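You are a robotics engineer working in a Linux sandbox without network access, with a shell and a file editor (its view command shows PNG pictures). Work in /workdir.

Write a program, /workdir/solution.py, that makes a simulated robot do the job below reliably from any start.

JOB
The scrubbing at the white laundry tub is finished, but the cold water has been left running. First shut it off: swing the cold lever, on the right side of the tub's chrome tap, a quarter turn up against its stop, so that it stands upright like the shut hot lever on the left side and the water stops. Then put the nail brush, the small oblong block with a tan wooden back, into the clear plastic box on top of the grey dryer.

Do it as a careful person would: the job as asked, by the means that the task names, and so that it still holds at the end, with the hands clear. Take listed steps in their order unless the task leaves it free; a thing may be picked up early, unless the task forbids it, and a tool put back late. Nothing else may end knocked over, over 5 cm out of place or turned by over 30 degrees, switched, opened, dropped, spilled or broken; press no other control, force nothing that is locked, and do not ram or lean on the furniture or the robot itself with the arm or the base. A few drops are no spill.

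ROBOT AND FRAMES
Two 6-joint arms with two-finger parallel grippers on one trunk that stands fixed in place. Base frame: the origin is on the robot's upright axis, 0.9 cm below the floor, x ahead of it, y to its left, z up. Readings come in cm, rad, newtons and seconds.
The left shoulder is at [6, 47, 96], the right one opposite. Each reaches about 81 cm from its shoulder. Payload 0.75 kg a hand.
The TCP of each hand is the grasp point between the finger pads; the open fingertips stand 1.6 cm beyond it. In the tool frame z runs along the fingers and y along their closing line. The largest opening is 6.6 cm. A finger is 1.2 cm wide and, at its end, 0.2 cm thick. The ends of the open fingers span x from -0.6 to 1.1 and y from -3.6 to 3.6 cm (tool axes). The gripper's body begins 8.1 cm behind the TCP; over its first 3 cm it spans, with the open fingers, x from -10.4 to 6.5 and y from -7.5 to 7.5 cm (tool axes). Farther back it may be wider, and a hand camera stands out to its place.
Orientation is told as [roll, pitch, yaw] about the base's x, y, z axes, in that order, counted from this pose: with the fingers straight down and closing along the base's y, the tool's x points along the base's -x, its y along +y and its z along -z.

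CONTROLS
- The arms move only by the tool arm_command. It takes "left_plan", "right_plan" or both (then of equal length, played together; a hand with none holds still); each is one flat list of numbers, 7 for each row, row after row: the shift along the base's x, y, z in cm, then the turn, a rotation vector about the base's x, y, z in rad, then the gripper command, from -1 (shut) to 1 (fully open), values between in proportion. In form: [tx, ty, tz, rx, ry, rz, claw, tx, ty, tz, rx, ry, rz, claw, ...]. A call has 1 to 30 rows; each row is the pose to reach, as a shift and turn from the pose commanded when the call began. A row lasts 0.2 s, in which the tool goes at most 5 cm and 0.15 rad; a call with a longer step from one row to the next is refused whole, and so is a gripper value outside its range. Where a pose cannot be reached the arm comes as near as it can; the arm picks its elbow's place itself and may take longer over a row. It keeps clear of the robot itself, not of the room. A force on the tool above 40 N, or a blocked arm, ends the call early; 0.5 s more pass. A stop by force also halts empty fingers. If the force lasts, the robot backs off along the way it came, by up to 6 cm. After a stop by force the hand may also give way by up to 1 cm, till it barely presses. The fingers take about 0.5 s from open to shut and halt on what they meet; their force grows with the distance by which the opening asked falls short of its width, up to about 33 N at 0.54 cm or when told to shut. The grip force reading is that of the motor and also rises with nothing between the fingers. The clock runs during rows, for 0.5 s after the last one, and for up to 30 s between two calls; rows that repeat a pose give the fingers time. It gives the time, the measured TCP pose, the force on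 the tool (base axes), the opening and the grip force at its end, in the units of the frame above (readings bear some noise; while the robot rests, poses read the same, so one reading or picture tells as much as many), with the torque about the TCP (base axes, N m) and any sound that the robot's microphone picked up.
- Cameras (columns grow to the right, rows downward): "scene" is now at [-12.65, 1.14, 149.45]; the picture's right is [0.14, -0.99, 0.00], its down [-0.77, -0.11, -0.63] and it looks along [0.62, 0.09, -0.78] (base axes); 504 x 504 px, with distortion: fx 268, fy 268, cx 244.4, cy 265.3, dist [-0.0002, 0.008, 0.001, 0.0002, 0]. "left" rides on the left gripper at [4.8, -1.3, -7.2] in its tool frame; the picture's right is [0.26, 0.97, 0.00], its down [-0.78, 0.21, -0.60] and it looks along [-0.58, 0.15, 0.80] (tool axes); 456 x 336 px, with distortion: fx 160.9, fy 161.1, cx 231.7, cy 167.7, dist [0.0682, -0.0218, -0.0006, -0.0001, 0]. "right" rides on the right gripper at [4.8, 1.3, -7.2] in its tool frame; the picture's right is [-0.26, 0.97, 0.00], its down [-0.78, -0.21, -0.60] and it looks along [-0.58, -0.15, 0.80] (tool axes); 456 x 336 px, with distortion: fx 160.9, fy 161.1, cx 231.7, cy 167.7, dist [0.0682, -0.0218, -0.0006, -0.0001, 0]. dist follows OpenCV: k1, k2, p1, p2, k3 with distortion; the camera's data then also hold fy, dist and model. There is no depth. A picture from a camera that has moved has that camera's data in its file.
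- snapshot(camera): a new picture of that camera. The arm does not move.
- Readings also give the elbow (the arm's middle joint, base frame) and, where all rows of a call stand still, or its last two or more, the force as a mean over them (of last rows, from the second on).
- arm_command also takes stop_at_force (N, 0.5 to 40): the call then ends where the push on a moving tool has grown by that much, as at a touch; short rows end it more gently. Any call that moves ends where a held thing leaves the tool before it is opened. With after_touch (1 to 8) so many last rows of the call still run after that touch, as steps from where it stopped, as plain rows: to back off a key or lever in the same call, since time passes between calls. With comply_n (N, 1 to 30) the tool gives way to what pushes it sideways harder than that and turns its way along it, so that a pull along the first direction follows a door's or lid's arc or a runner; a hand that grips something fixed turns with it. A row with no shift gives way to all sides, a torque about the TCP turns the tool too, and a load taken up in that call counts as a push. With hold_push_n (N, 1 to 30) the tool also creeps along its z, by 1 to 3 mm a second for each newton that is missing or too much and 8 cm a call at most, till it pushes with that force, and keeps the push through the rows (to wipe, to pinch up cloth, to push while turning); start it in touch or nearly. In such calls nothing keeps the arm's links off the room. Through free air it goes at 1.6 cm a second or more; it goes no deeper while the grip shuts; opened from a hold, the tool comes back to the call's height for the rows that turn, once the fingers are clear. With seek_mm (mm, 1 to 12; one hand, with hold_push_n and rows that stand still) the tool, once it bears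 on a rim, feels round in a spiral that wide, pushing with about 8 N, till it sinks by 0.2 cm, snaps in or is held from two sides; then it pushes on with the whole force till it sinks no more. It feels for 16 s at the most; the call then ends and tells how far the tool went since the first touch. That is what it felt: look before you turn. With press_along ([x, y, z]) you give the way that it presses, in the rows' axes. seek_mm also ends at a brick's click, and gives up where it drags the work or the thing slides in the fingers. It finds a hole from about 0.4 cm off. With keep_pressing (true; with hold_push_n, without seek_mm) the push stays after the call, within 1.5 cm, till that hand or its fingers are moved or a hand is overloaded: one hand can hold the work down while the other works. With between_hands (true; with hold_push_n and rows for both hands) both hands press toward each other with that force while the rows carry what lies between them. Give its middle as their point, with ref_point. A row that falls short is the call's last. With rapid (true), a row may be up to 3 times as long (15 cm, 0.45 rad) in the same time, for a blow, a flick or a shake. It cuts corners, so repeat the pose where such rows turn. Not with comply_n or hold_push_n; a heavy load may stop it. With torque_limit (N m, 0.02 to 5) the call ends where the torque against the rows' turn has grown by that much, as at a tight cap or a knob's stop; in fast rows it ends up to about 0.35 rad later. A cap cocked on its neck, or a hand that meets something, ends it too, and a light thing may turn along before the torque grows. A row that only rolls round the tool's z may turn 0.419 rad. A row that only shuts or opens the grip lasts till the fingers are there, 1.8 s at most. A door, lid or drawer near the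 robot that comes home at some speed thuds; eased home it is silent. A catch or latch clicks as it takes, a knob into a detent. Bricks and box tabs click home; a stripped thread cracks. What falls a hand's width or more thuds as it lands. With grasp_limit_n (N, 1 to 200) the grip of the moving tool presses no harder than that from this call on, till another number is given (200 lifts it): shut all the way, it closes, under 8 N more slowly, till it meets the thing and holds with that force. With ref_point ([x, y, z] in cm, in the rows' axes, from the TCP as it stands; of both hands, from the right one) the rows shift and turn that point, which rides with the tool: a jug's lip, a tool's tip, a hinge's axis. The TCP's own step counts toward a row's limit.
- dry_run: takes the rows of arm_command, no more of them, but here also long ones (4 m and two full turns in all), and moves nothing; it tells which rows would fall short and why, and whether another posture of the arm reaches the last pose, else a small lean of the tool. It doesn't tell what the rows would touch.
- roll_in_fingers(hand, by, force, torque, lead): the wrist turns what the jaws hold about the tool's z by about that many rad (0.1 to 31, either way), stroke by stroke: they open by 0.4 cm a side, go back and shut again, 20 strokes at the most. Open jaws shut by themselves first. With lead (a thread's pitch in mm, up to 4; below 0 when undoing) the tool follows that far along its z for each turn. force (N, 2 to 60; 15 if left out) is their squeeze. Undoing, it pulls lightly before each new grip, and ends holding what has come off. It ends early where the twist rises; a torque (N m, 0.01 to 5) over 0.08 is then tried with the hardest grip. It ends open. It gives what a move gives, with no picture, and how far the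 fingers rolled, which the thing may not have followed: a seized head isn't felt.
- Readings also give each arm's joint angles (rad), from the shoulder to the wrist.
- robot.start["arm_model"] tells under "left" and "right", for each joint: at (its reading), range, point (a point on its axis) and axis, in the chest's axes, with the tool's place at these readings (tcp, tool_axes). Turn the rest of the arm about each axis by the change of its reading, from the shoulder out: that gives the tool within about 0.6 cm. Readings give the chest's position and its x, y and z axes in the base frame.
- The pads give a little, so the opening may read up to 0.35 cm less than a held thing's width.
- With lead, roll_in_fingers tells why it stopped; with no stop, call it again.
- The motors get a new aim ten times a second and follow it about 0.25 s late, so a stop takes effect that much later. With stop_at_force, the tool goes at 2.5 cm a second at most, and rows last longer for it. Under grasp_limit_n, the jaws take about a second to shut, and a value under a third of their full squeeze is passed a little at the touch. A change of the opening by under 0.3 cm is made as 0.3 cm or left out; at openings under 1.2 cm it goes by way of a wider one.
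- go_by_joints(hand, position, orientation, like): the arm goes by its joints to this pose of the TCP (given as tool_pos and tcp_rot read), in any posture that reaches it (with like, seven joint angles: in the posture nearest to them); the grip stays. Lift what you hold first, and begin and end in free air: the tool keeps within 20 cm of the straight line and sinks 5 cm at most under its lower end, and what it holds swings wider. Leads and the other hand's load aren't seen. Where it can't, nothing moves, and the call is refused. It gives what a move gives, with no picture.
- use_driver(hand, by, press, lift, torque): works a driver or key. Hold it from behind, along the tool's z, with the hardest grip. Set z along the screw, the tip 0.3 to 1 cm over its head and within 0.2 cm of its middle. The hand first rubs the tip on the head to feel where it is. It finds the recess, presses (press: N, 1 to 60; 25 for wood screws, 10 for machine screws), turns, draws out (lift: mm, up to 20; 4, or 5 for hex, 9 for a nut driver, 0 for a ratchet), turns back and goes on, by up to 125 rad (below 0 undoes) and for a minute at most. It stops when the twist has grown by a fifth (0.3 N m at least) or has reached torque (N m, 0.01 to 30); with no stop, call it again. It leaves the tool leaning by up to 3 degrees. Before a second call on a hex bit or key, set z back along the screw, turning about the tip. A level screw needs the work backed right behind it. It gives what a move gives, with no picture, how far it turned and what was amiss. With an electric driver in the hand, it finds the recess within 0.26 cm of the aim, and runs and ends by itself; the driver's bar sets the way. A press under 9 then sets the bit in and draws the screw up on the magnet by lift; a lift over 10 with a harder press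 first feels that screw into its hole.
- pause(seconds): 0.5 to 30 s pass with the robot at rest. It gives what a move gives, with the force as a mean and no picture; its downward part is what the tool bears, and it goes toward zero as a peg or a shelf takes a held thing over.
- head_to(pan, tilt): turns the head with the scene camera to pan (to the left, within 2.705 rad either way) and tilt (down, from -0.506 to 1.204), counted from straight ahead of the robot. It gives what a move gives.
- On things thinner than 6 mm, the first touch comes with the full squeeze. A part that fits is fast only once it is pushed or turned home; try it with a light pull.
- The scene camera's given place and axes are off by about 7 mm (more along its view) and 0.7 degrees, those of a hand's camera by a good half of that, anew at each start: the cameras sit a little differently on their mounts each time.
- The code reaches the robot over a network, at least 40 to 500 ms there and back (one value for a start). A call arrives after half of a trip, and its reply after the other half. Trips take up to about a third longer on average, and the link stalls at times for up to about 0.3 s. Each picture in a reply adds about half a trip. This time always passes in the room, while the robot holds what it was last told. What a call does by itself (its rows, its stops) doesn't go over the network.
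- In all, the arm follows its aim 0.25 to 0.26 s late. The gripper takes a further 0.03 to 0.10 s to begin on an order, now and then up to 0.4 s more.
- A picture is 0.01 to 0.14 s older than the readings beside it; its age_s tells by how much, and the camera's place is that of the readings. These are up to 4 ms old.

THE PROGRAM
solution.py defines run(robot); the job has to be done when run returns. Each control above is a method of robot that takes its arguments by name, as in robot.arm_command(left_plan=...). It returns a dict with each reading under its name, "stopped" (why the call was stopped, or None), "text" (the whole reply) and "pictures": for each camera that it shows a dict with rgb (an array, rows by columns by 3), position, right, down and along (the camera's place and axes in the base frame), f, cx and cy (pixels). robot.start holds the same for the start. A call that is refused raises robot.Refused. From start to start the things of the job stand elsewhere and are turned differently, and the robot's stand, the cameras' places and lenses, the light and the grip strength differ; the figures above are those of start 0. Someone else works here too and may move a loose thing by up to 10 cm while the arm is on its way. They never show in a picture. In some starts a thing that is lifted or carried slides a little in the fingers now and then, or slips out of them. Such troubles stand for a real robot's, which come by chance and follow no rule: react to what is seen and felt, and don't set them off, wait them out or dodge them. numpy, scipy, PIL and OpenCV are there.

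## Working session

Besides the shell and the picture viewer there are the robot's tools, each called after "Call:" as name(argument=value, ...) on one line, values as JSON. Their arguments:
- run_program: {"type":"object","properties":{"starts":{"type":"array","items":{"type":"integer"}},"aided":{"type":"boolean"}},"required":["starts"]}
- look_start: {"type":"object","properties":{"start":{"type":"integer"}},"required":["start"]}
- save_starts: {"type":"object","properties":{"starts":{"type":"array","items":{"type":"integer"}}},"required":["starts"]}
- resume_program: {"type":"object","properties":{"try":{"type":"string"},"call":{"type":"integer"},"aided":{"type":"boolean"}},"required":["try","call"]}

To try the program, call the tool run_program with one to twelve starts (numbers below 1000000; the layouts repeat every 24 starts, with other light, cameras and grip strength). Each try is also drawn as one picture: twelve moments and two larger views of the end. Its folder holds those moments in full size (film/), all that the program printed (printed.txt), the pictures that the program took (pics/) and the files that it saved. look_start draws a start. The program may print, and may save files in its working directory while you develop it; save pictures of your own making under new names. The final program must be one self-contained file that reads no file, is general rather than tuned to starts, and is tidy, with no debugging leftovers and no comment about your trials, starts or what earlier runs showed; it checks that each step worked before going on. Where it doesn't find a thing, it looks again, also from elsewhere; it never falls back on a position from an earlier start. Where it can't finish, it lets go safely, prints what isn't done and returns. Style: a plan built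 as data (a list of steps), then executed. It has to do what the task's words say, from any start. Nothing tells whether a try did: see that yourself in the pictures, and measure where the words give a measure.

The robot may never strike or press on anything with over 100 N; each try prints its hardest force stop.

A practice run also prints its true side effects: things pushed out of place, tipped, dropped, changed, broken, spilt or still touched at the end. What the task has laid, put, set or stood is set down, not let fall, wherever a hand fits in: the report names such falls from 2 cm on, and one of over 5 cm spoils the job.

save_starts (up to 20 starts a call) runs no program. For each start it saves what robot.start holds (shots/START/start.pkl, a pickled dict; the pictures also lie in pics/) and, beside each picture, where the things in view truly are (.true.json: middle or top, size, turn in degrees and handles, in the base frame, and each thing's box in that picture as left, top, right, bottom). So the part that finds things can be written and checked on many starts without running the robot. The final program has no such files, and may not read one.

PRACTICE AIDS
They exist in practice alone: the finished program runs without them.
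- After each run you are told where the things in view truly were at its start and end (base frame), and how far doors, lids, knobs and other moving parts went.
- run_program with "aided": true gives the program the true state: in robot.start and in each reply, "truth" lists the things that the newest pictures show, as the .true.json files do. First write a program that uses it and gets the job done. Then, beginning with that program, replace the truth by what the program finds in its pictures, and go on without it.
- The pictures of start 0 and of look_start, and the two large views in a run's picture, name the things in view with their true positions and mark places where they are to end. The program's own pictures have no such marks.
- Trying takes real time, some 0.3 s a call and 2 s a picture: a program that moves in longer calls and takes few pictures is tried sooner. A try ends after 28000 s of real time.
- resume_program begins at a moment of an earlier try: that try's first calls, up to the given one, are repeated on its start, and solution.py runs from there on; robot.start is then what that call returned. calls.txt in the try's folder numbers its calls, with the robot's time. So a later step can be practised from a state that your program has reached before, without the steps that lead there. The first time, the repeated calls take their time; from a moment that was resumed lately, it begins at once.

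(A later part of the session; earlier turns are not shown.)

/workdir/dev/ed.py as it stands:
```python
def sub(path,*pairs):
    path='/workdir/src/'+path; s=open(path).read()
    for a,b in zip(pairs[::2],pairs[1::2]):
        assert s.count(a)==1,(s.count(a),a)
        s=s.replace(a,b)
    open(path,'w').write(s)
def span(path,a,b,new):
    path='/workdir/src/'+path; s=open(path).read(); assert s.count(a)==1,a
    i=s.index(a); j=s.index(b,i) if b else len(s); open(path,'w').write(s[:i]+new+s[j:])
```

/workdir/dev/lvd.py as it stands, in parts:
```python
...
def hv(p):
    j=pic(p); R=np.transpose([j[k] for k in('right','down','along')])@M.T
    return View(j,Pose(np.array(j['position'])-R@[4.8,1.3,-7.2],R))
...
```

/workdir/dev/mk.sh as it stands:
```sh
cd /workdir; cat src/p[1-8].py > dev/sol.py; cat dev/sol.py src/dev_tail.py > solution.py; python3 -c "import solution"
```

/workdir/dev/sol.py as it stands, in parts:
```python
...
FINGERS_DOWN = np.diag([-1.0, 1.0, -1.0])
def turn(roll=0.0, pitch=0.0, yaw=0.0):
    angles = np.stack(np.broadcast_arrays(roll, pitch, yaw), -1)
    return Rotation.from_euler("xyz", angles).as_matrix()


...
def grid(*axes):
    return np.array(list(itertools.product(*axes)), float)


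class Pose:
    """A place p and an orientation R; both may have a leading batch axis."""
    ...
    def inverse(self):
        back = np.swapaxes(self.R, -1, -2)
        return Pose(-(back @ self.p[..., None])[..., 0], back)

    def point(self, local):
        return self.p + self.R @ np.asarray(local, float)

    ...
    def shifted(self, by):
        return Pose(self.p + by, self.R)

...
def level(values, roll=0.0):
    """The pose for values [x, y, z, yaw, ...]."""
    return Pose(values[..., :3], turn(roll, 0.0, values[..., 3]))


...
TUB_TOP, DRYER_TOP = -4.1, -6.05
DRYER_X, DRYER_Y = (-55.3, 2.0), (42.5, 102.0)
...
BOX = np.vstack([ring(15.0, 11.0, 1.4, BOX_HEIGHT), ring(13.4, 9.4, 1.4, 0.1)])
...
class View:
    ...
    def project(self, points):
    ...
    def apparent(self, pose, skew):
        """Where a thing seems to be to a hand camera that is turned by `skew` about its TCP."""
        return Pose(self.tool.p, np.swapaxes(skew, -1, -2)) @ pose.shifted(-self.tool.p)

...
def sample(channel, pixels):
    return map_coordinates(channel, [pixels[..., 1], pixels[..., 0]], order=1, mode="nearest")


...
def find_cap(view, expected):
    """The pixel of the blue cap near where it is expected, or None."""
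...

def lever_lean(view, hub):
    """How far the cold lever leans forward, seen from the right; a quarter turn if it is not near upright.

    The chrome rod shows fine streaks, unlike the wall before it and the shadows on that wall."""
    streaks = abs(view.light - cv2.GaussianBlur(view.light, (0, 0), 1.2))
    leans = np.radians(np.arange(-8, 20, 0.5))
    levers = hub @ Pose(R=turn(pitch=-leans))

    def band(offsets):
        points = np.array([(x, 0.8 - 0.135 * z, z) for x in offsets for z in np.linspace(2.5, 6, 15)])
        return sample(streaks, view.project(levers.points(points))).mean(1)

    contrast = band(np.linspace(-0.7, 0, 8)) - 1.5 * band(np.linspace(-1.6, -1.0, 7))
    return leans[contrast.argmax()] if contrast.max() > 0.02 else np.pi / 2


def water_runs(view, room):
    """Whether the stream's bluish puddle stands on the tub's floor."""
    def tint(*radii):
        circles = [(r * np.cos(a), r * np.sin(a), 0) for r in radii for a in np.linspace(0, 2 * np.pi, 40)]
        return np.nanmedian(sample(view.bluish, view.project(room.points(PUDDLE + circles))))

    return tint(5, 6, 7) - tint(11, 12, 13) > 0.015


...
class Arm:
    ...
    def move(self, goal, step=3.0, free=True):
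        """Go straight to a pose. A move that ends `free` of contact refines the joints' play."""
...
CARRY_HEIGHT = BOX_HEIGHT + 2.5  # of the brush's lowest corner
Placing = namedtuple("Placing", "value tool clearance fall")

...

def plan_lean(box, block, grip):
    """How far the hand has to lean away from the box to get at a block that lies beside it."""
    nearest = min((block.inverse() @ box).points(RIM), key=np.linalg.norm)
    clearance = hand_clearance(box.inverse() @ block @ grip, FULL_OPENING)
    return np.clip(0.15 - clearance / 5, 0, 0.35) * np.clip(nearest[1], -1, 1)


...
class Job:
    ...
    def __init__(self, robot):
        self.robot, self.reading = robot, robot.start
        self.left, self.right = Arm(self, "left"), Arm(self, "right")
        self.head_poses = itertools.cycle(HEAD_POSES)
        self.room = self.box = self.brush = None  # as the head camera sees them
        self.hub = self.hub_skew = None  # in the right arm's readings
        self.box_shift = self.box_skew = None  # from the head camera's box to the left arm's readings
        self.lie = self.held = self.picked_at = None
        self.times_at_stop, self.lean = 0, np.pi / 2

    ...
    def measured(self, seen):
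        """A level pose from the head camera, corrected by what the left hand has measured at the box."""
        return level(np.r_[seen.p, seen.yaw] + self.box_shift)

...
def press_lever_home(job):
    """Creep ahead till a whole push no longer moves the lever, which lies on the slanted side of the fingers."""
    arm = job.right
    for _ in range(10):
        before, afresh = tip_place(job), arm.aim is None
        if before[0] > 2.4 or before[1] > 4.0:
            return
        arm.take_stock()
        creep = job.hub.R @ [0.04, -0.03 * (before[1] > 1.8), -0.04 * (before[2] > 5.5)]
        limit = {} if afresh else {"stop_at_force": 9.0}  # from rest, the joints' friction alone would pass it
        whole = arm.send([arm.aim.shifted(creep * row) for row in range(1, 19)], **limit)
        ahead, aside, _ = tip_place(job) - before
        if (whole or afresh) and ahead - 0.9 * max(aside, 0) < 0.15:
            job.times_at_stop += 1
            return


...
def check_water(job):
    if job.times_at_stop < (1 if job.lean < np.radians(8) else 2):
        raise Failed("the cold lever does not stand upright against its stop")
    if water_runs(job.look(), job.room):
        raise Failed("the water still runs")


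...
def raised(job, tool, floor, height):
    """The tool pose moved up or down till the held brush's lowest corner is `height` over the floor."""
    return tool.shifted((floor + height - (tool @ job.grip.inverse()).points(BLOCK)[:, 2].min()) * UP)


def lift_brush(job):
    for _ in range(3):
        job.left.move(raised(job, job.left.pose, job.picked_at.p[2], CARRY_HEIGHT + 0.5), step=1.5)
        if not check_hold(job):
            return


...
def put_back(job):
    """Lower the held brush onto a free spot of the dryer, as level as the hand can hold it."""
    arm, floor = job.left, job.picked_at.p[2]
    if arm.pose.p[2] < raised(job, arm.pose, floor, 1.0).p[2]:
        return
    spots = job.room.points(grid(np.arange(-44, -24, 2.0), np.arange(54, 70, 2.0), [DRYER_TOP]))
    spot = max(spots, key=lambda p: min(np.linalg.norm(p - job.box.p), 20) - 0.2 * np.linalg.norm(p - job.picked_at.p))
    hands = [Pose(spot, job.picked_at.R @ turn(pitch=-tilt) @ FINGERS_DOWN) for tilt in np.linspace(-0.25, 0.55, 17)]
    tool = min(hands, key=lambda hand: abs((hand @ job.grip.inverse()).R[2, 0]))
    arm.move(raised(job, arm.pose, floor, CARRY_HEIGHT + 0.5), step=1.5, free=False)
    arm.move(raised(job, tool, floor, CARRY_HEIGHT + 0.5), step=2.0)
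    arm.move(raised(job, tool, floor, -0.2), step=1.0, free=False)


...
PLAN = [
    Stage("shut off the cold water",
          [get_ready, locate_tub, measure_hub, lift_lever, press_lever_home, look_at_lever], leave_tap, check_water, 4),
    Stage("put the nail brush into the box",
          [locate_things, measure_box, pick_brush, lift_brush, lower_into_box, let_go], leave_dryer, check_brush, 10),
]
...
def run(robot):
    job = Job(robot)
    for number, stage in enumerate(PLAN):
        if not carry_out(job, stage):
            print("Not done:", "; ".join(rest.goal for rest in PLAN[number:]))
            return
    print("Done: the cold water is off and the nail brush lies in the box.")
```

```bash
cd /workdir/dev && python3 - <<'E'
from ed import sub, span
span('p2.py','def lever_lean(view, hub):','def water_runs','''def lever_lean(view, hub):
    """How far the cold lever leans forward of the spout's upright pipe; a quarter turn if it is not near upright.

    Chrome shows fine lengthwise streaks, unlike the wall behind it and the shadows on that wall."""
    cap = find_cap(view, hub.p)
    if cap is None:
        return np.pi / 2
    streaks = view.light - cv2.GaussianBlur(view.light, (0, 0), 1.2)
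    leans = np.radians(np.arange(-10, 20, 0.25))

    def band(pivot, offsets, heights, slope=0.0):
        points = np.array([(x, slope * z, z) for x in offsets for z in heights])
        pixels = view.project((hub @ Pose(pivot, turn(pitch=-leans))).points(points)) + cap - view.project(hub.p)
        return sample(streaks, pixels).reshape(len(leans), len(offsets), -1)

    rod, wall = (abs(band([0, 0.8, 0], offsets, np.linspace(2.5, 6, 15), -0.135)).mean((1, 2))
                 for offsets in (np.linspace(-0.7, 0, 8), np.linspace(-1.6, -1.0, 7)))
    pipe = band([-4, 0, 5], np.linspace(-1.3, 1.3, 38), np.linspace(-1.4, 3, 30))
    upright = leans[((pipe / np.hypot(pipe, 0.025)).mean(2) ** 2).mean(1).argmax()]
    contrast = rod - 1.5 * wall
    return leans[contrast.argmax()] - upright if contrast.max() > 0.02 else np.pi / 2


''')
s=open('/workdir/src/p4.py').read().rstrip('\n')+'''


def plan_shift(room, box, brush):
    """A short level shift that takes the brush clear of the box and of the edges that it could roll over."""
    shifts = grid(np.arange(-10, 11), np.arange(-10, 11), [0])
    ways = brush.shifted(np.linspace(0, shifts, 6)).points(grid(np.linspace(-4, 4, 5), [0], [0]))
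    gaps = np.linalg.norm(np.maximum(abs(box.inverse().points(ways)) - BOX.max(0), 0), axis=-1).min(2)
    tumbled = room.inverse().points(brush.shifted(shifts).points(TUMBLE))[..., :2]
    low, high = np.transpose([DRYER_X, DRYER_Y])
    inside = np.minimum(tumbled - low, high - tumbled).min((1, 2))
    value = np.minimum(inside, 1.5) + np.minimum(gaps[-1], 6.5) - 0.2 * np.linalg.norm(shifts, axis=1)
    passable = gaps.min(0) >= np.minimum(gaps[0], 5)
    return shifts[passable][value[passable].argmax()]


'''
open('/workdir/src/p4.py','w').write(s)
sub('p4.py','''Placing = namedtuple''','''TUMBLE = np.array([(5, 0, 0), (-5, 0, 0), (0, 7, 0), (0, -7, 0)])  # how far a falling brush may get, in its own frame
Placing = namedtuple''')
s=open('/workdir/src/p5.py').read().replace('picked_at','rest'); open('/workdir/src/p5.py','w').write(s)
sub('p5.py','''def lift_brush(job):''','''def clear_edges(job):
    """Keep the brush low till it is well inside the dryer's top."""
    shift = plan_shift(job.room.shifted(job.box_shift[:3]), job.measured(job.box), job.rest)
    if shift.any():
        low = raised(job, job.left.pose, job.rest.p[2], 2.0)
        job.left.move(low, step=1.0, free=False)
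        job.left.move(low.shifted(shift), step=1.5, free=False)
        job.rest = job.rest.shifted(shift)


def lift_brush(job):''',
'''        self.lie = self.held = self.rest = None
''','''        self.lie = self.held = self.rest = None  # the brush's side up, pose in the hand, and free spot on the dryer
''',
'''    spots = job.room.points(grid(np.arange(-44, -24, 2.0), np.arange(54, 70, 2.0), [DRYER_TOP]))
    spot = max(spots, key=lambda p: min(np.linalg.norm(p - job.box.p), 20) - 0.2 * np.linalg.norm(p - job.rest.p))
    hands = [Pose(spot, job.rest.R @ turn(pitch=-tilt) @ FINGERS_DOWN) for tilt''','''    hands = [job.rest @ Pose(R=turn(pitch=-tilt) @ FINGERS_DOWN) for tilt''',
'onto a free spot of the dryer','onto its free spot on the dryer',
'''        limit = {} if afresh else {"stop_at_force": 9.0}  # from rest, the joints' friction alone would pass it
''','''        firmly = afresh or job.times_at_stop  # from rest, or at a stiff lever, friction alone passes the gentle limit
        limit = {} if firmly else {"stop_at_force": 9.0}
''',
'(1 if job.lean < np.radians(8) else 2)','(1 if abs(job.lean) < np.radians(3) else 3)',
'check_water, 4)','check_water, 5)',
'pick_brush, lift_brush,','pick_brush, clear_edges, lift_brush,',
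'rest.goal for rest in PLAN','later.goal for later in PLAN')
sub('dev_tail.py','plan_lean','plan_lean plan_shift')
E
sh mk.sh; cat > lvt3.py <<'E'
from lvd import *
import sol
O=pickle.load(open('/workdir/dev/lvd.pkl','rb')); A=[]
for o in O:
    hub=Pose(o['hub'],o['room'][1]); v=hv(o['files'][-1]); A.append(np.degrees(sol.lever_lean(v,v.apparent(hub,o['skew']))))
print(np.sort(A).round(1))
for s in range(24):
    o=[o for o in O if int(o['d'].split('start')[1])%24==s][-1]
    T={t['name']:t for f in glob.glob(f'/workdir/shots/{s}/pics/*.true.json') for t in json.load(open(f))['things']}
    if 'nail brush' not in T or 'food tub' not in T or 'cold tap' not in T: print(s,'-'); continue
    room=sol.Pose(np.array(T['cold tap']['pivot'])+o['room'][1]@[0,-2.6,0],o['room'][1]); z=T['food tub']['foot_top_z'][0]
    b=sol.level(np.r_[T['nail brush']['centre'][:2],z,np.radians(T['nail brush']['yaw'])]); x=sol.level(np.r_[T['food tub']['centre'][:2],z,np.radians(T['food tub']['yaw']+90)])
    sh=sol.plan_shift(room,x,b); q=room.inverse().point(b.p)
    print(s,(q[:2]-[-55.3,42.5]).round(1),sh[:2],'peg %.1f'%np.linalg.norm((b.p+sh-T['clothes peg']['centre'])[:2]) if 'clothes peg' in T else '',end=' | ')
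E
python3 lvt3.py
```

```text
[-0.8 -0.5 -0.2 -0.2 -0.2  0.   0.2  0.2  0.2  0.3  0.5  0.5  0.5  0.5
  0.5  0.5  0.7  0.8  0.8  0.8  0.8  0.8  0.8  0.8  0.8  1.   1.   1.
  1.   1.   1.   1.   1.   1.   1.   1.   1.2  1.2  1.2  1.2  1.2  1.2
  1.3  1.3  1.5  1.5  1.5  1.5  1.5  1.7  1.8  1.8  2.   2.   9.   9.8]
0 [7.3 3.6] [0. 3.]  | 1 [24.2 10.4] [0. 0.]  | 2 [ 5.9 19.9] [0. 2.] peg 16.3 | 3 [ 6.2 30. ] [1. 0.]  | 4 [18.8 21.6] [0. 0.]  | 5 [ 3.9 12.9] [3. 0.] peg 13.9 | 6 [19.6 10.4] [0. 0.] peg 15.2 | 7 [11.9  2.6] [0. 5.]  | 8 [5.8 4.1] [3. 2.] peg 19.5 | 9 [ 9.9 11.1] [0. 0.]  | 10 [14.9 13.1] [0. 0.]  | 11 [ 3.6 10.6] [5. 0.] peg 14.1 | 12 [20.6 20.9] [0. 0.]  | 13 [ 6.  18.7] [1. 0.] peg 7.9 | 14 [15.3 11. ] [0. 0.]  | 15 [ 4.  19.7] [5. 0.]  | 16 [4.5 5. ] [2. 3.] peg 17.0 | 17 [ 2.3 12.4] [7. 4.] peg 8.0 | 18 [ 8.2 21.3] [0. 0.]  | 19 [10.2  2.9] [0. 3.]  | 20 [ 4.6 12.2] [2. 5.] peg 13.6 | 21 [ 5.3 10.7] [3. 1.] peg 13.7 | 22 [ 6.9 20.4] [1. 0.] peg 17.8 | 23 [16.9 13.6] [0. 0.]  | 
```

Call:
run_program(starts=[137,136], aided=true)

```text
start 137: the program ran to its end; ended at 228 s after 95 calls; force stops 2, the hardest at 53 N; side effects: none; picture: runs/029_start137/film.png
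truly, at the start (base frame, cm): cold tap middle [79.0, -37.7, 90.4], turned to 85.0 degrees (shut 0.0, open 85.0); nail brush middle [33.1, 21.2, 85.8], turned 99.0 degrees; food tub middle [50.4, 13.5, 87.1], turned -53.0 degrees; tumble dryer start button middle [29.7, 12.2, 75.2], slid to -0.0 (shut 0.0, open 0.2); clothes peg middle [44.9, 31.6, 84.6], turned -95.0 degrees; tap spout middle [73.7, -30.9, 112.2], turned to 0.0 degrees (shut 0.0, open 60.0)
truly, at the end (base frame, cm): cold tap middle [81.0, -37.8, 92.2], turned to -0.0 degrees (shut 0.0, open 85.0); nail brush middle [50.9, 12.7, 86.2], turned 35.0 degrees; food tub middle [50.4, 13.5, 87.1], turned -53.0 degrees; tap spout middle [73.7, -30.9, 112.2], turned to 0.0 degrees (shut 0.0, open 60.0); tumble dryer water tank middle [40.6, 55.8, 76.0], slid to 0.0 (shut 0.0, open 20.0)
truly, parts that move: cold tap turns from 0 (shut) to 85 (open) degrees: 85 at the start, -0 to 85 on the way, -0 at the end; tumble dryer start button slides from 0 (shut) to 2 (open) mm: -0 at the start, -0 to -0 on the way, -0 at the end; tap spout turns from 0 (shut) to 60 (open) degrees: 0 at the start, 0 to 0 on the way, 0 at the end; tumble dryer water tank slides from 0 (shut) to 200 (open) mm: 0 at the start, 0 to 0 on the way, 0 at the end; hot tap turns from 0 (shut) to 85 (open) degrees: 0 at the start, 0 to 0 on the way, 0 at the end; tumble dryer program dial turns from 0 (shut) to 315 (open) degrees: 0 at the start, 0 to 0 on the way, 0 at the end; tumble dryer power button slides from 0 (shut) to 2 (open) mm: -0 at the start, -0 to -0 on the way, -0 at the end
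Done: the cold water is off and the nail brush lies in the box.

start 136: the program ran to its end; ended at 246 s after 108 calls; force stops 1, the hardest at 65 N; side effects: none; picture: runs/029_start136/film.png
truly, at the start (base frame, cm): cold tap middle [74.8, -33.0, 90.8], turned to 85.0 degrees (shut 0.0, open 85.0); nail brush middle [29.2, 17.2, 86.3], turned -37.0 degrees; food tub middle [57.5, 17.9, 87.6], turned -79.0 degrees; tap spout middle [69.5, -26.3, 112.6], turned to 0.0 degrees (shut 0.0, open 60.0); clothes peg middle [44.6, 30.7, 85.0], turned -93.0 degrees
truly, at the end (base frame, cm): cold tap middle [76.9, -33.1, 92.7], turned to -0.0 degrees (shut 0.0, open 85.0); nail brush middle [62.4, 16.0, 86.7], turned -3.0 degrees; food tub middle [62.4, 16.3, 87.6], turned -80.0 degrees; tumble dryer water tank middle [34.7, 59.8, 76.4], slid to 0.0 (shut 0.0, open 20.0); tap spout middle [69.5, -26.3, 112.6], turned to -0.0 degrees (shut 0.0, open 60.0); tumble dryer program dial middle [25.3, 42.0, 77.2], turned to 0.0 degrees (shut 0.0, open 315.0)
truly, parts that move: cold tap turns from 0 (shut) to 85 (open) degrees: 85 at the start, -0 to 85 on the way, -0 at the end; tap spout turns from 0 (shut) to 60 (open) degrees: 0 at the start, 0 to 0 on the way, -0 at the end; tumble dryer water tank slides from 0 (shut) to 200 (open) mm: 0 at the start, 0 to 0 on the way, 0 at the end; tumble dryer program dial turns from 0 (shut) to 315 (open) degrees: 0 at the start, 0 to 0 on the way, 0 at the end; hot tap turns from 0 (shut) to 85 (open) degrees: 0 at the start, 0 to 0 on the way, 0 at the end; tumble dryer start button slides from 0 (shut) to 2 (open) mm: -0 at the start, -0 to -0 on the way, -0 at the end
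measure_box: the box is not where it was seen
check_brush: the brush is not seen in the box
Done: the cold water is off and the nail brush lies in the box.
```

```bash
cd /workdir; for r in runs/029*; do echo $r; grep "= lever" $r/dbg.txt; awk '/STEP clear_edges/{p=1} /STEP lower_into|STEP leave_dr/{p=0} p' $r/dbg.txt | grep -v snap | cut -c1-130 | head -24; done
```

```text
runs/029_start136
= lever_lean -0.01
STEP clear_edges
= plan_shift [0. 2. 0.]
   arm l 4 t 172.5 [29.62 17.97 89.1 ] F [0.4, 0.2, -12.5] op 3.46 
    err [ 0.1   0.16 -0.09] reach 30.5
   arm l 3 t 173.9 [29.71 19.79 89.22] F [6.4, -9.5, -7.1] op 3.46 
    err [ 0.19 -0.02  0.03] reach 29.0
STEP lift_brush
   arm l 6 t 175.9 [29.7  19.78 96.  ] F [1.3, -1.2, -10.4] op 3.46 
    err [-0.01 -0.01 -0.19] reach 32.4
= find_in_hand <[0.03 0.01 0.05] [-180.  -27.  179.]> 0.62
runs/029_start137
= lever_lean 0.02
STEP clear_edges
= plan_shift [6. 3. 0.]
   arm l 4 t 156.3 [33.03 21.49 89.08] F [-0.2, -1.2, -10.3] op 3.43 
    err [ 0.1   0.04 -0.08] reach 40.4
   arm l 6 t 158.4 [39.2  24.48 89.1 ] F [-14.6, 7.4, -2.2] op 3.51 
    err [ 0.27  0.03 -0.06] reach 43.4
STEP lift_brush
   arm l 6 t 160.3 [39.35 24.53 95.99] F [1.4, -2.0, -10.7] op 3.51 
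    err [ 0.15  0.05 -0.16] reach 46.1
= find_in_hand <[0.03 0.03 0.67] [-180.   -1.  180.]> 0.70
   arm l 2 t 162.7 [39.4  24.51 96.59] F [0.2, 0.0, -11.6] op 3.51 
    err [ 0.05 -0.02 -0.09] reach 46.4
= find_in_hand <[0.04 0.03 0.78] [180.   0. 180.]> 0.70
```

```bash
cd /workdir && sh dev/mk.sh && cp dev/sol.py solution.py && grep -nE "truth|pickle|open\(|dbg|DEV" solution.py; md5sum solution.py; awk 'length>140' solution.py
```

```text
8f448151590b3d09d014d65844d40ef7  solution.py
```

Call:
run_program(starts=[156,157,158,159,160,161,162,163,164,165,166,167])

```text
start 156: the program ran to its end; ended at 186 s after 92 calls; force stops 1, the hardest at 40 N; side effects: none; picture: runs/030_start156/film.png
truly, at the start (base frame, cm): cold tap middle [72.8, -27.3, 91.7], turned to 85.0 degrees (shut 0.0, open 85.0); nail brush middle [46.0, 38.5, 87.2], turned -16.0 degrees; food tub middle [61.5, 26.2, 88.5], turned -126.0 degrees
truly, at the end (base frame, cm): cold tap middle [74.8, -27.5, 93.6], turned to -0.0 degrees (shut 0.0, open 85.0); nail brush middle [61.3, 26.2, 87.6], turned -36.0 degrees; food tub middle [61.5, 26.2, 88.5], turned -126.0 degrees; tumble dryer water tank middle [33.7, 65.9, 77.4], slid to 0.0 (shut 0.0, open 20.0); tumble dryer program dial middle [24.1, 48.2, 78.2], turned to 0.0 degrees (shut 0.0, open 315.0); tap spout middle [67.5, -20.6, 113.5], turned to 0.0 degrees (shut 0.0, open 60.0)
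truly, parts that move: cold tap turns from 0 (shut) to 85 (open) degrees: 85 at the start, -0 to 85 on the way, -0 at the end; tumble dryer water tank slides from 0 (shut) to 200 (open) mm: 0 at the start, 0 to 0 on the way, 0 at the end; tumble dryer program dial turns from 0 (shut) to 315 (open) degrees: 0 at the start, 0 to 0 on the way, 0 at the end; tap spout turns from 0 (shut) to 60 (open) degrees: 0 at the start, 0 to 0 on the way, 0 at the end; hot tap turns from 0 (shut) to 85 (open) degrees: 0 at the start, 0 to 0 on the way, 0 at the end
Done: the cold water is off and the nail brush lies in the box.

start 157: the program ran to its end; ended at 161 s after 86 calls; force stops 0; side effects: none; picture: runs/030_start157/film.png
truly, at the start (base frame, cm): cold tap middle [73.9, -25.1, 91.6], turned to 85.0 degrees (shut 0.0, open 85.0); nail brush middle [28.3, 37.1, 87.1], turned -5.0 degrees; food tub middle [49.9, 30.5, 88.4], turned -129.0 degrees; tap spout middle [68.3, -18.6, 113.4], turned to 0.0 degrees (shut 0.0, open 60.0); clothes peg middle [35.3, 42.3, 85.8], turned -91.0 degrees
truly, at the end (base frame, cm): cold tap middle [76.0, -25.1, 93.5], turned to -0.0 degrees (shut 0.0, open 85.0); nail brush middle [50.0, 30.5, 87.5], turned -39.0 degrees; food tub middle [49.9, 30.5, 88.4], turned -129.0 degrees; tumble dryer water tank middle [30.6, 66.3, 77.2], slid to 0.0 (shut 0.0, open 20.0); clothes peg middle [35.3, 42.3, 85.8], turned -91.0 degrees; tumble dryer program dial middle [21.9, 48.1, 78.0], turned to 0.0 degrees (shut 0.0, open 315.0)
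truly, parts that move: cold tap turns from 0 (shut) to 85 (open) degrees: 85 at the start, -0 to 85 on the way, -0 at the end; tap spout turns from 0 (shut) to 60 (open) degrees: 0 at the start, 0 to 0 on the way, 0 at the end; tumble dryer water tank slides from 0 (shut) to 200 (open) mm: 0 at the start, 0 to 0 on the way, 0 at the end; tumble dryer program dial turns from 0 (shut) to 315 (open) degrees: 0 at the start, 0 to 0 on the way, 0 at the end; hot tap turns from 0 (shut) to 85 (open) degrees: 0 at the start, 0 to 0 on the way, 0 at the end; tumble dryer power button slides from 0 (shut) to 2 (open) mm: -0 at the start, -0 to -0 on the way, -0 at the end; tumble dryer start button slides from 0 (shut) to 2 (open) mm: -0 at the start, -0 to -0 on the way, -0 at the end; tumble dryer door turns from 0 (shut) to 130 (open) degrees: 0 at the start, 0 to 0 on the way, 0 at the end
Done: the cold water is off and the nail brush lies in the box.

start 158: the program ran to its end; ended at 211 s after 90 calls; force stops 0; side effects: none; picture: runs/030_start158/film.png
truly, at the start (base frame, cm): cold tap middle [73.7, -24.7, 91.2], turned to 85.0 degrees (shut 0.0, open 85.0); nail brush middle [36.6, 29.1, 86.7], turned 136.0 degrees; food tub middle [57.0, 30.9, 88.0], turned -98.0 degrees
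truly, at the end (base frame, cm): cold tap middle [75.7, -24.8, 93.1], turned to -0.0 degrees (shut 0.0, open 85.0); nail brush middle [57.1, 31.0, 87.1], turned 173.0 degrees; food tub middle [57.0, 30.9, 88.0], turned -98.0 degrees; tumble dryer water tank middle [30.4, 66.6, 76.8], slid to 0.0 (shut 0.0, open 20.0); tumble dryer program dial middle [21.7, 48.5, 77.6], turned to 0.0 degrees (shut 0.0, open 315.0)
truly, parts that move: cold tap turns from 0 (shut) to 85 (open) degrees: 85 at the start, -0 to 85 on the way, -0 at the end; tumble dryer water tank slides from 0 (shut) to 200 (open) mm: 0 at the start, 0 to 0 on the way, 0 at the end; tumble dryer program dial turns from 0 (shut) to 315 (open) degrees: 0 at the start, 0 to 0 on the way, 0 at the end; tap spout turns from 0 (shut) to 60 (open) degrees: 0 at the start, 0 to 0 on the way, -0 at the end; hot tap turns from 0 (shut) to 85 (open) degrees: 0 at the start, 0 to 0 on the way, 0 at the end
Done: the cold water is off and the nail brush lies in the box.

start 159: the program ran to its end; ended at 215 s after 90 calls; force stops 0; side effects: none; picture: runs/030_start159/film.png
truly, at the start (base frame, cm): cold tap middle [77.7, -30.8, 90.7], turned to 85.0 degrees (shut 0.0, open 85.0); nail brush middle [33.4, 34.7, 86.2], turned 80.0 degrees; food tub middle [55.5, 29.8, 87.5], turned 66.0 degrees
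truly, at the end (base frame, cm): cold tap middle [79.7, -30.9, 92.6], turned to -0.0 degrees (shut 0.0, open 85.0); nail brush middle [55.4, 29.6, 86.6], turned 156.0 degrees; food tub middle [55.5, 29.8, 87.5], turned 66.0 degrees; tumble dryer water tank middle [40.2, 63.1, 76.3], slid to 0.0 (shut 0.0, open 20.0); tumble dryer program dial middle [30.4, 45.6, 77.1], turned to 0.0 degrees (shut 0.0, open 315.0); tap spout middle [72.5, -23.9, 112.5], turned to -0.0 degrees (shut 0.0, open 60.0); clothes peg middle [50.5, 46.6, 84.9], turned -95.0 degrees
truly, parts that move: cold tap turns from 0 (shut) to 85 (open) degrees: 85 at the start, -0 to 85 on the way, -0 at the end; tumble dryer water tank slides from 0 (shut) to 200 (open) mm: 0 at the start, 0 to 0 on the way, 0 at the end; tumble dryer program dial turns from 0 (shut) to 315 (open) degrees: 0 at the start, 0 to 0 on the way, 0 at the end; tap spout turns from 0 (shut) to 60 (open) degrees: 0 at the start, 0 to 0 on the way, -0 at the end; hot tap turns from 0 (shut) to 85 (open) degrees: 0 at the start, 0 to 0 on the way, 0 at the end; tumble dryer door turns from 0 (shut) to 130 (open) degrees: 0 at the start, 0 to 0 on the way, 0 at the end
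Done: the cold water is off and the nail brush lies in the box.

start 160: the program ran to its end; ended at 213 s after 94 calls; force stops 1, the hardest at 64 N; side effects: none; picture: runs/030_start160/film.png
truly, at the start (base frame, cm): cold tap middle [74.8, -32.9, 91.6], turned to 85.0 degrees (shut 0.0, open 85.0); nail brush middle [29.2, 17.2, 87.1], turned -37.0 degrees; food tub middle [57.5, 18.0, 88.4], turned -79.0 degrees; clothes peg middle [44.6, 30.7, 85.9], turned -93.0 degrees
truly, at the end (base frame, cm): cold tap middle [76.9, -33.1, 93.5], turned to -0.0 degrees (shut 0.0, open 85.0); nail brush middle [57.6, 17.3, 87.5], turned 11.0 degrees; food tub middle [57.5, 18.0, 88.4], turned -79.0 degrees; tumble dryer water tank middle [34.7, 59.8, 77.3], slid to 0.0 (shut 0.0, open 20.0); tap spout middle [69.5, -26.2, 113.4], turned to -0.0 degrees (shut 0.0, open 60.0); tumble dryer program dial middle [25.3, 42.0, 78.1], turned to 0.0 degrees (shut 0.0, open 315.0)
truly, parts that move: cold tap turns from 0 (shut) to 85 (open) degrees: 85 at the start, -0 to 85 on the way, -0 at the end; tumble dryer water tank slides from 0 (shut) to 200 (open) mm: 0 at the start, 0 to 0 on the way, 0 at the end; tumble dryer program dial turns from 0 (shut) to 315 (open) degrees: 0 at the start, 0 to 0 on the way, 0 at the end; tap spout turns from 0 (shut) to 60 (open) degrees: 0 at the start, 0 to 0 on the way, -0 at the end; hot tap turns from 0 (shut) to 85 (open) degrees: 0 at the start, 0 to 0 on the way, 0 at the end; tumble dryer start button slides from 0 (shut) to 2 (open) mm: -0 at the start, -0 to -0 on the way, -0 at the end; tumble dryer power button slides from 0 (shut) to 2 (open) mm: -0 at the start, -0 to -0 on the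 way, -0 at the end
Done: the cold water is off and the nail brush lies in the box.

start 161: the program ran to its end; ended at 243 s after 94 calls; force stops 1, the hardest at 51 N; side effects: none; picture: runs/030_start161/film.png
truly, at the start (base frame, cm): cold tap middle [79.0, -37.7, 91.3], turned to 85.0 degrees (shut 0.0, open 85.0); nail brush middle [33.1, 21.2, 86.8], turned 99.0 degrees; food tub middle [50.4, 13.5, 88.1], turned -53.0 degrees; tumble dryer start button middle [29.7, 12.2, 76.1], slid to -0.0 (shut 0.0, open 0.2); clothes peg middle [44.9, 31.6, 85.5], turned -95.0 degrees
truly, at the end (base frame, cm): cold tap middle [81.0, -37.8, 93.2], turned to -0.0 degrees (shut 0.0, open 85.0); nail brush middle [50.5, 13.2, 87.2], turned 36.0 degrees; food tub middle [50.4, 13.5, 88.1], turned -53.0 degrees; tap spout middle [73.7, -30.9, 113.1], turned to 0.0 degrees (shut 0.0, open 60.0); tumble dryer water tank middle [40.6, 55.8, 76.9], slid to 0.0 (shut 0.0, open 20.0)
truly, parts that move: cold tap turns from 0 (shut) to 85 (open) degrees: 85 at the start, -0 to 85 on the way, -0 at the end; tumble dryer start button slides from 0 (shut) to 2 (open) mm: -0 at the start, -0 to -0 on the way, -0 at the end; tumble dryer water tank slides from 0 (shut) to 200 (open) mm: 0 at the start, 0 to 0 on the way, 0 at the end; tap spout turns from 0 (shut) to 60 (open) degrees: 0 at the start, 0 to 0 on the way, 0 at the end; hot tap turns from 0 (shut) to 85 (open) degrees: 0 at the start, 0 to 0 on the way, 0 at the end; tumble dryer program dial turns from 0 (shut) to 315 (open) degrees: 0 at the start, 0 to 0 on the way, 0 at the end; tumble dryer power button slides from 0 (shut) to 2 (open) mm: -0 at the start, -0 to -0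 on the way, -0 at the end
Done: the cold water is off and the nail brush lies in the box.

start 162: the program ran to its end; ended at 185 s after 91 calls; force stops 3, the hardest at 53 N; side effects: none; picture: runs/030_start162/film.png
truly, at the start (base frame, cm): cold tap middle [75.7, -29.3, 90.8], turned to 85.0 degrees (shut 0.0, open 85.0); nail brush middle [35.7, 37.5, 86.3], turned 110.0 degrees; food tub middle [57.0, 36.6, 87.6], turned -143.0 degrees
truly, at the end (base frame, cm): cold tap middle [77.8, -29.4, 92.6], turned to -0.0 degrees (shut 0.0, open 85.0); nail brush middle [57.0, 36.8, 86.7], turned 127.0 degrees; food tub middle [57.0, 36.6, 87.6], turned -143.0 degrees; tumble dryer water tank middle [36.0, 63.7, 76.4], slid to 0.0 (shut 0.0, open 20.0); clothes peg middle [46.8, 50.2, 85.0], turned -94.0 degrees; tumble dryer program dial middle [26.6, 45.9, 77.2], turned to 0.0 degrees (shut 0.0, open 315.0); tap spout middle [70.4, -22.6, 112.6], turned to 0.0 degrees (shut 0.0, open 60.0)
truly, parts that move: cold tap turns from 0 (shut) to 85 (open) degrees: 85 at the start, -0 to 85 on the way, -0 at the end; tumble dryer water tank slides from 0 (shut) to 200 (open) mm: 0 at the start, 0 to 0 on the way, 0 at the end; tumble dryer program dial turns from 0 (shut) to 315 (open) degrees: 0 at the start, 0 to 0 on the way, 0 at the end; tap spout turns from 0 (shut) to 60 (open) degrees: 0 at the start, 0 to 0 on the way, 0 at the end; hot tap turns from 0 (shut) to 85 (open) degrees: 0 at the start, 0 to 0 on the way, 0 at the end; tumble dryer door turns from 0 (shut) to 130 (open) degrees: 0 at the start, 0 to 0 on the way, 0 at the end
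Done: the cold water is off and the nail brush lies in the box.

start 163: the program ran to its end; ended at 280 s after 105 calls; force stops 1, the hardest at 68 N; side effects: none; picture: runs/030_start163/film.png
truly, at the start (base frame, cm): cold tap middle [77.7, -27.9, 92.0], turned to 85.0 degrees (shut 0.0, open 85.0); nail brush middle [35.4, 18.0, 87.5], turned 53.0 degrees; food tub middle [63.8, 25.6, 88.8], turned 113.0 degrees
truly, at the end (base frame, cm): cold tap middle [79.7, -27.9, 93.9], turned to -0.0 degrees (shut 0.0, open 85.0); nail brush middle [63.9, 24.7, 87.9], turned -155.0 degrees; food tub middle [63.8, 25.6, 88.8], turned 113.0 degrees; tumble dryer water tank middle [33.2, 62.9, 77.7], slid to 0.0 (shut 0.0, open 20.0); tumble dryer program dial middle [24.7, 44.7, 78.5], turned to 0.0 degrees (shut 0.0, open 315.0); tap spout middle [72.0, -21.4, 113.8], turned to -0.0 degrees (shut 0.0, open 60.0)
truly, parts that move: cold tap turns from 0 (shut) to 85 (open) degrees: 85 at the start, -0 to 85 on the way, -0 at the end; tumble dryer water tank slides from 0 (shut) to 200 (open) mm: 0 at the start, 0 to 0 on the way, 0 at the end; tumble dryer program dial turns from 0 (shut) to 315 (open) degrees: 0 at the start, 0 to 0 on the way, 0 at the end; tap spout turns from 0 (shut) to 60 (open) degrees: 0 at the start, 0 to 0 on the way, -0 at the end; hot tap turns from 0 (shut) to 85 (open) degrees: 0 at the start, 0 to 0 on the way, 0 at the end
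Done: the cold water is off and the nail brush lies in the box.

start 164: the program ran to its end; ended at 187 s after 90 calls; force stops 0; side effects: none; picture: runs/030_start164/film.png
truly, at the start (base frame, cm): cold tap middle [75.0, -32.5, 91.1], turned to 85.0 degrees (shut 0.0, open 85.0); nail brush middle [30.2, 25.0, 86.5], turned 152.0 degrees; food tub middle [46.3, 18.9, 87.8], turned -72.0 degrees; clothes peg middle [45.6, 32.4, 85.3], turned -94.0 degrees; tap spout middle [69.7, -25.7, 112.9], turned to 0.0 degrees (shut 0.0, open 60.0)
truly, at the end (base frame, cm): cold tap middle [77.0, -32.6, 92.9], turned to -0.0 degrees (shut 0.0, open 85.0); nail brush middle [46.4, 19.3, 86.9], turned -166.0 degrees; food tub middle [46.3, 18.9, 87.8], turned -72.0 degrees; tumble dryer water tank middle [35.9, 60.7, 76.7], slid to 0.0 (shut 0.0, open 20.0); tap spout middle [69.7, -25.7, 112.9], turned to 0.0 degrees (shut 0.0, open 60.0); tumble dryer program dial middle [26.3, 43.0, 77.5], turned to 0.0 degrees (shut 0.0, open 315.0)
truly, parts that move: cold tap turns from 0 (shut) to 85 (open) degrees: 85 at the start, -0 to 85 on the way, -0 at the end; tap spout turns from 0 (shut) to 60 (open) degrees: 0 at the start, 0 to 0 on the way, 0 at the end; tumble dryer water tank slides from 0 (shut) to 200 (open) mm: 0 at the start, 0 to 0 on the way, 0 at the end; tumble dryer program dial turns from 0 (shut) to 315 (open) degrees: 0 at the start, 0 to 0 on the way, 0 at the end; hot tap turns from 0 (shut) to 85 (open) degrees: 0 at the start, 0 to 0 on the way, 0 at the end; tumble dryer start button slides from 0 (shut) to 2 (open) mm: -0 at the start, -0 to -0 on the way, -0 at the end; tumble dryer power button slides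 from 0 (shut) to 2 (open) mm: -0 at the start, -0 to -0 on the way, -0 at the end
Done: the cold water is off and the nail brush lies in the box.

start 165: the program ran to its end; ended at 227 s after 99 calls; force stops 1, the hardest at 43 N; side effects: none; picture: runs/030_start165/film.png
truly, at the start (base frame, cm): cold tap middle [78.2, -36.9, 90.7], turned to 85.0 degrees (shut 0.0, open 85.0); nail brush middle [29.6, 15.4, 86.2], turned 82.0 degrees; food tub middle [47.4, 12.2, 87.5], turned 99.0 degrees; clothes peg middle [37.9, 29.0, 84.9], turned -89.0 degrees; tap spout middle [72.4, -30.6, 112.5], turned to 0.0 degrees (shut 0.0, open 60.0); tumble dryer program dial middle [23.5, 34.3, 77.1], turned to 0.0 degrees (shut 0.0, open 315.0)
truly, at the end (base frame, cm): cold tap middle [80.2, -36.9, 92.5], turned to -0.0 degrees (shut 0.0, open 85.0); nail brush middle [47.3, 11.6, 86.6], turned -170.0 degrees; food tub middle [47.4, 12.2, 87.5], turned 99.0 degrees; tumble dryer water tank middle [31.5, 52.7, 76.3], slid to 0.0 (shut 0.0, open 20.0); tap spout middle [72.4, -30.6, 112.5], turned to -0.0 degrees (shut 0.0, open 60.0)
truly, parts that move: cold tap turns from 0 (shut) to 85 (open) degrees: 85 at the start, -0 to 85 on the way, -0 at the end; tap spout turns from 0 (shut) to 60 (open) degrees: 0 at the start, 0 to 0 on the way, -0 at the end; tumble dryer program dial turns from 0 (shut) to 315 (open) degrees: 0 at the start, 0 to 0 on the way, 0 at the end; tumble dryer water tank slides from 0 (shut) to 200 (open) mm: 0 at the start, 0 to 0 on the way, 0 at the end; hot tap turns from 0 (shut) to 85 (open) degrees: 0 at the start, 0 to 0 on the way, 0 at the end
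Done: the cold water is off and the nail brush lies in the box.

start 166: the program ran to its end; ended at 163 s after 90 calls; force stops 2, the hardest at 62 N; side effects: none; picture: runs/030_start166/film.png
truly, at the start (base frame, cm): cold tap middle [78.1, -35.2, 90.8], turned to 85.0 degrees (shut 0.0, open 85.0); nail brush middle [31.7, 27.3, 86.3], turned 76.0 degrees; food tub middle [43.9, 15.9, 87.6], turned 177.0 degrees; tap spout middle [72.4, -28.7, 112.6], turned to 0.0 degrees (shut 0.0, open 60.0); clothes peg middle [50.0, 31.6, 85.1], turned -91.0 degrees; tumble dryer program dial middle [25.2, 37.4, 77.3], turned to 0.0 degrees (shut 0.0, open 315.0)
truly, at the end (base frame, cm): cold tap middle [80.1, -35.2, 92.7], turned to -0.0 degrees (shut 0.0, open 85.0); nail brush middle [43.9, 15.8, 86.7], turned 86.0 degrees; food tub middle [43.9, 15.9, 87.6], turned 177.0 degrees; tumble dryer water tank middle [33.7, 55.7, 76.5], slid to 0.0 (shut 0.0, open 20.0); tap spout middle [72.4, -28.7, 112.6], turned to -0.0 degrees (shut 0.0, open 60.0)
truly, parts that move: cold tap turns from 0 (shut) to 85 (open) degrees: 85 at the start, -0 to 85 on the way, -0 at the end; tap spout turns from 0 (shut) to 60 (open) degrees: 0 at the start, 0 to 0 on the way, -0 at the end; tumble dryer program dial turns from 0 (shut) to 315 (open) degrees: 0 at the start, 0 to 0 on the way, 0 at the end; tumble dryer water tank slides from 0 (shut) to 200 (open) mm: 0 at the start, 0 to 0 on the way, 0 at the end; hot tap turns from 0 (shut) to 85 (open) degrees: 0 at the start, 0 to 0 on the way, 0 at the end; tumble dryer door turns from 0 (shut) to 130 (open) degrees: 0 at the start, 0 to 0 on the way, 0 at the end
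Done: the cold water is off and the nail brush lies in the box.

start 167: the program ran to its end; ended at 194 s after 91 calls; force stops 1, the hardest at 60 N; side effects: none; picture: runs/030_start167/film.png
truly, at the start (base frame, cm): cold tap middle [78.0, -32.8, 90.2], turned to 85.0 degrees (shut 0.0, open 85.0); nail brush middle [46.7, 25.9, 85.7], turned -164.0 degrees; food tub middle [75.0, 22.2, 87.0], turned 78.0 degrees
truly, at the end (base frame, cm): cold tap middle [80.0, -33.0, 92.1], turned to -0.0 degrees (shut 0.0, open 85.0); nail brush middle [74.3, 22.2, 86.1], turned 161.0 degrees; food tub middle [74.9, 22.5, 87.0], turned 76.0 degrees; tumble dryer water tank middle [41.6, 61.5, 75.9], slid to 0.0 (shut 0.0, open 20.0); tap spout middle [72.9, -25.9, 112.0], turned to -0.0 degrees (shut 0.0, open 60.0); tumble dryer program dial middle [31.5, 44.1, 76.7], turned to 0.0 degrees (shut 0.0, open 315.0)
truly, parts that move: cold tap turns from 0 (shut) to 85 (open) degrees: 85 at the start, -0 to 85 on the way, -0 at the end; tumble dryer water tank slides from 0 (shut) to 200 (open) mm: 0 at the start, 0 to 0 on the way, 0 at the end; tumble dryer program dial turns from 0 (shut) to 315 (open) degrees: 0 at the start, 0 to 0 on the way, 0 at the end; tap spout turns from 0 (shut) to 60 (open) degrees: 0 at the start, 0 to 0 on the way, -0 at the end; hot tap turns from 0 (shut) to 85 (open) degrees: 0 at the start, 0 to 0 on the way, 0 at the end
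Done: the cold water is off and the nail brush lies in the box.
```

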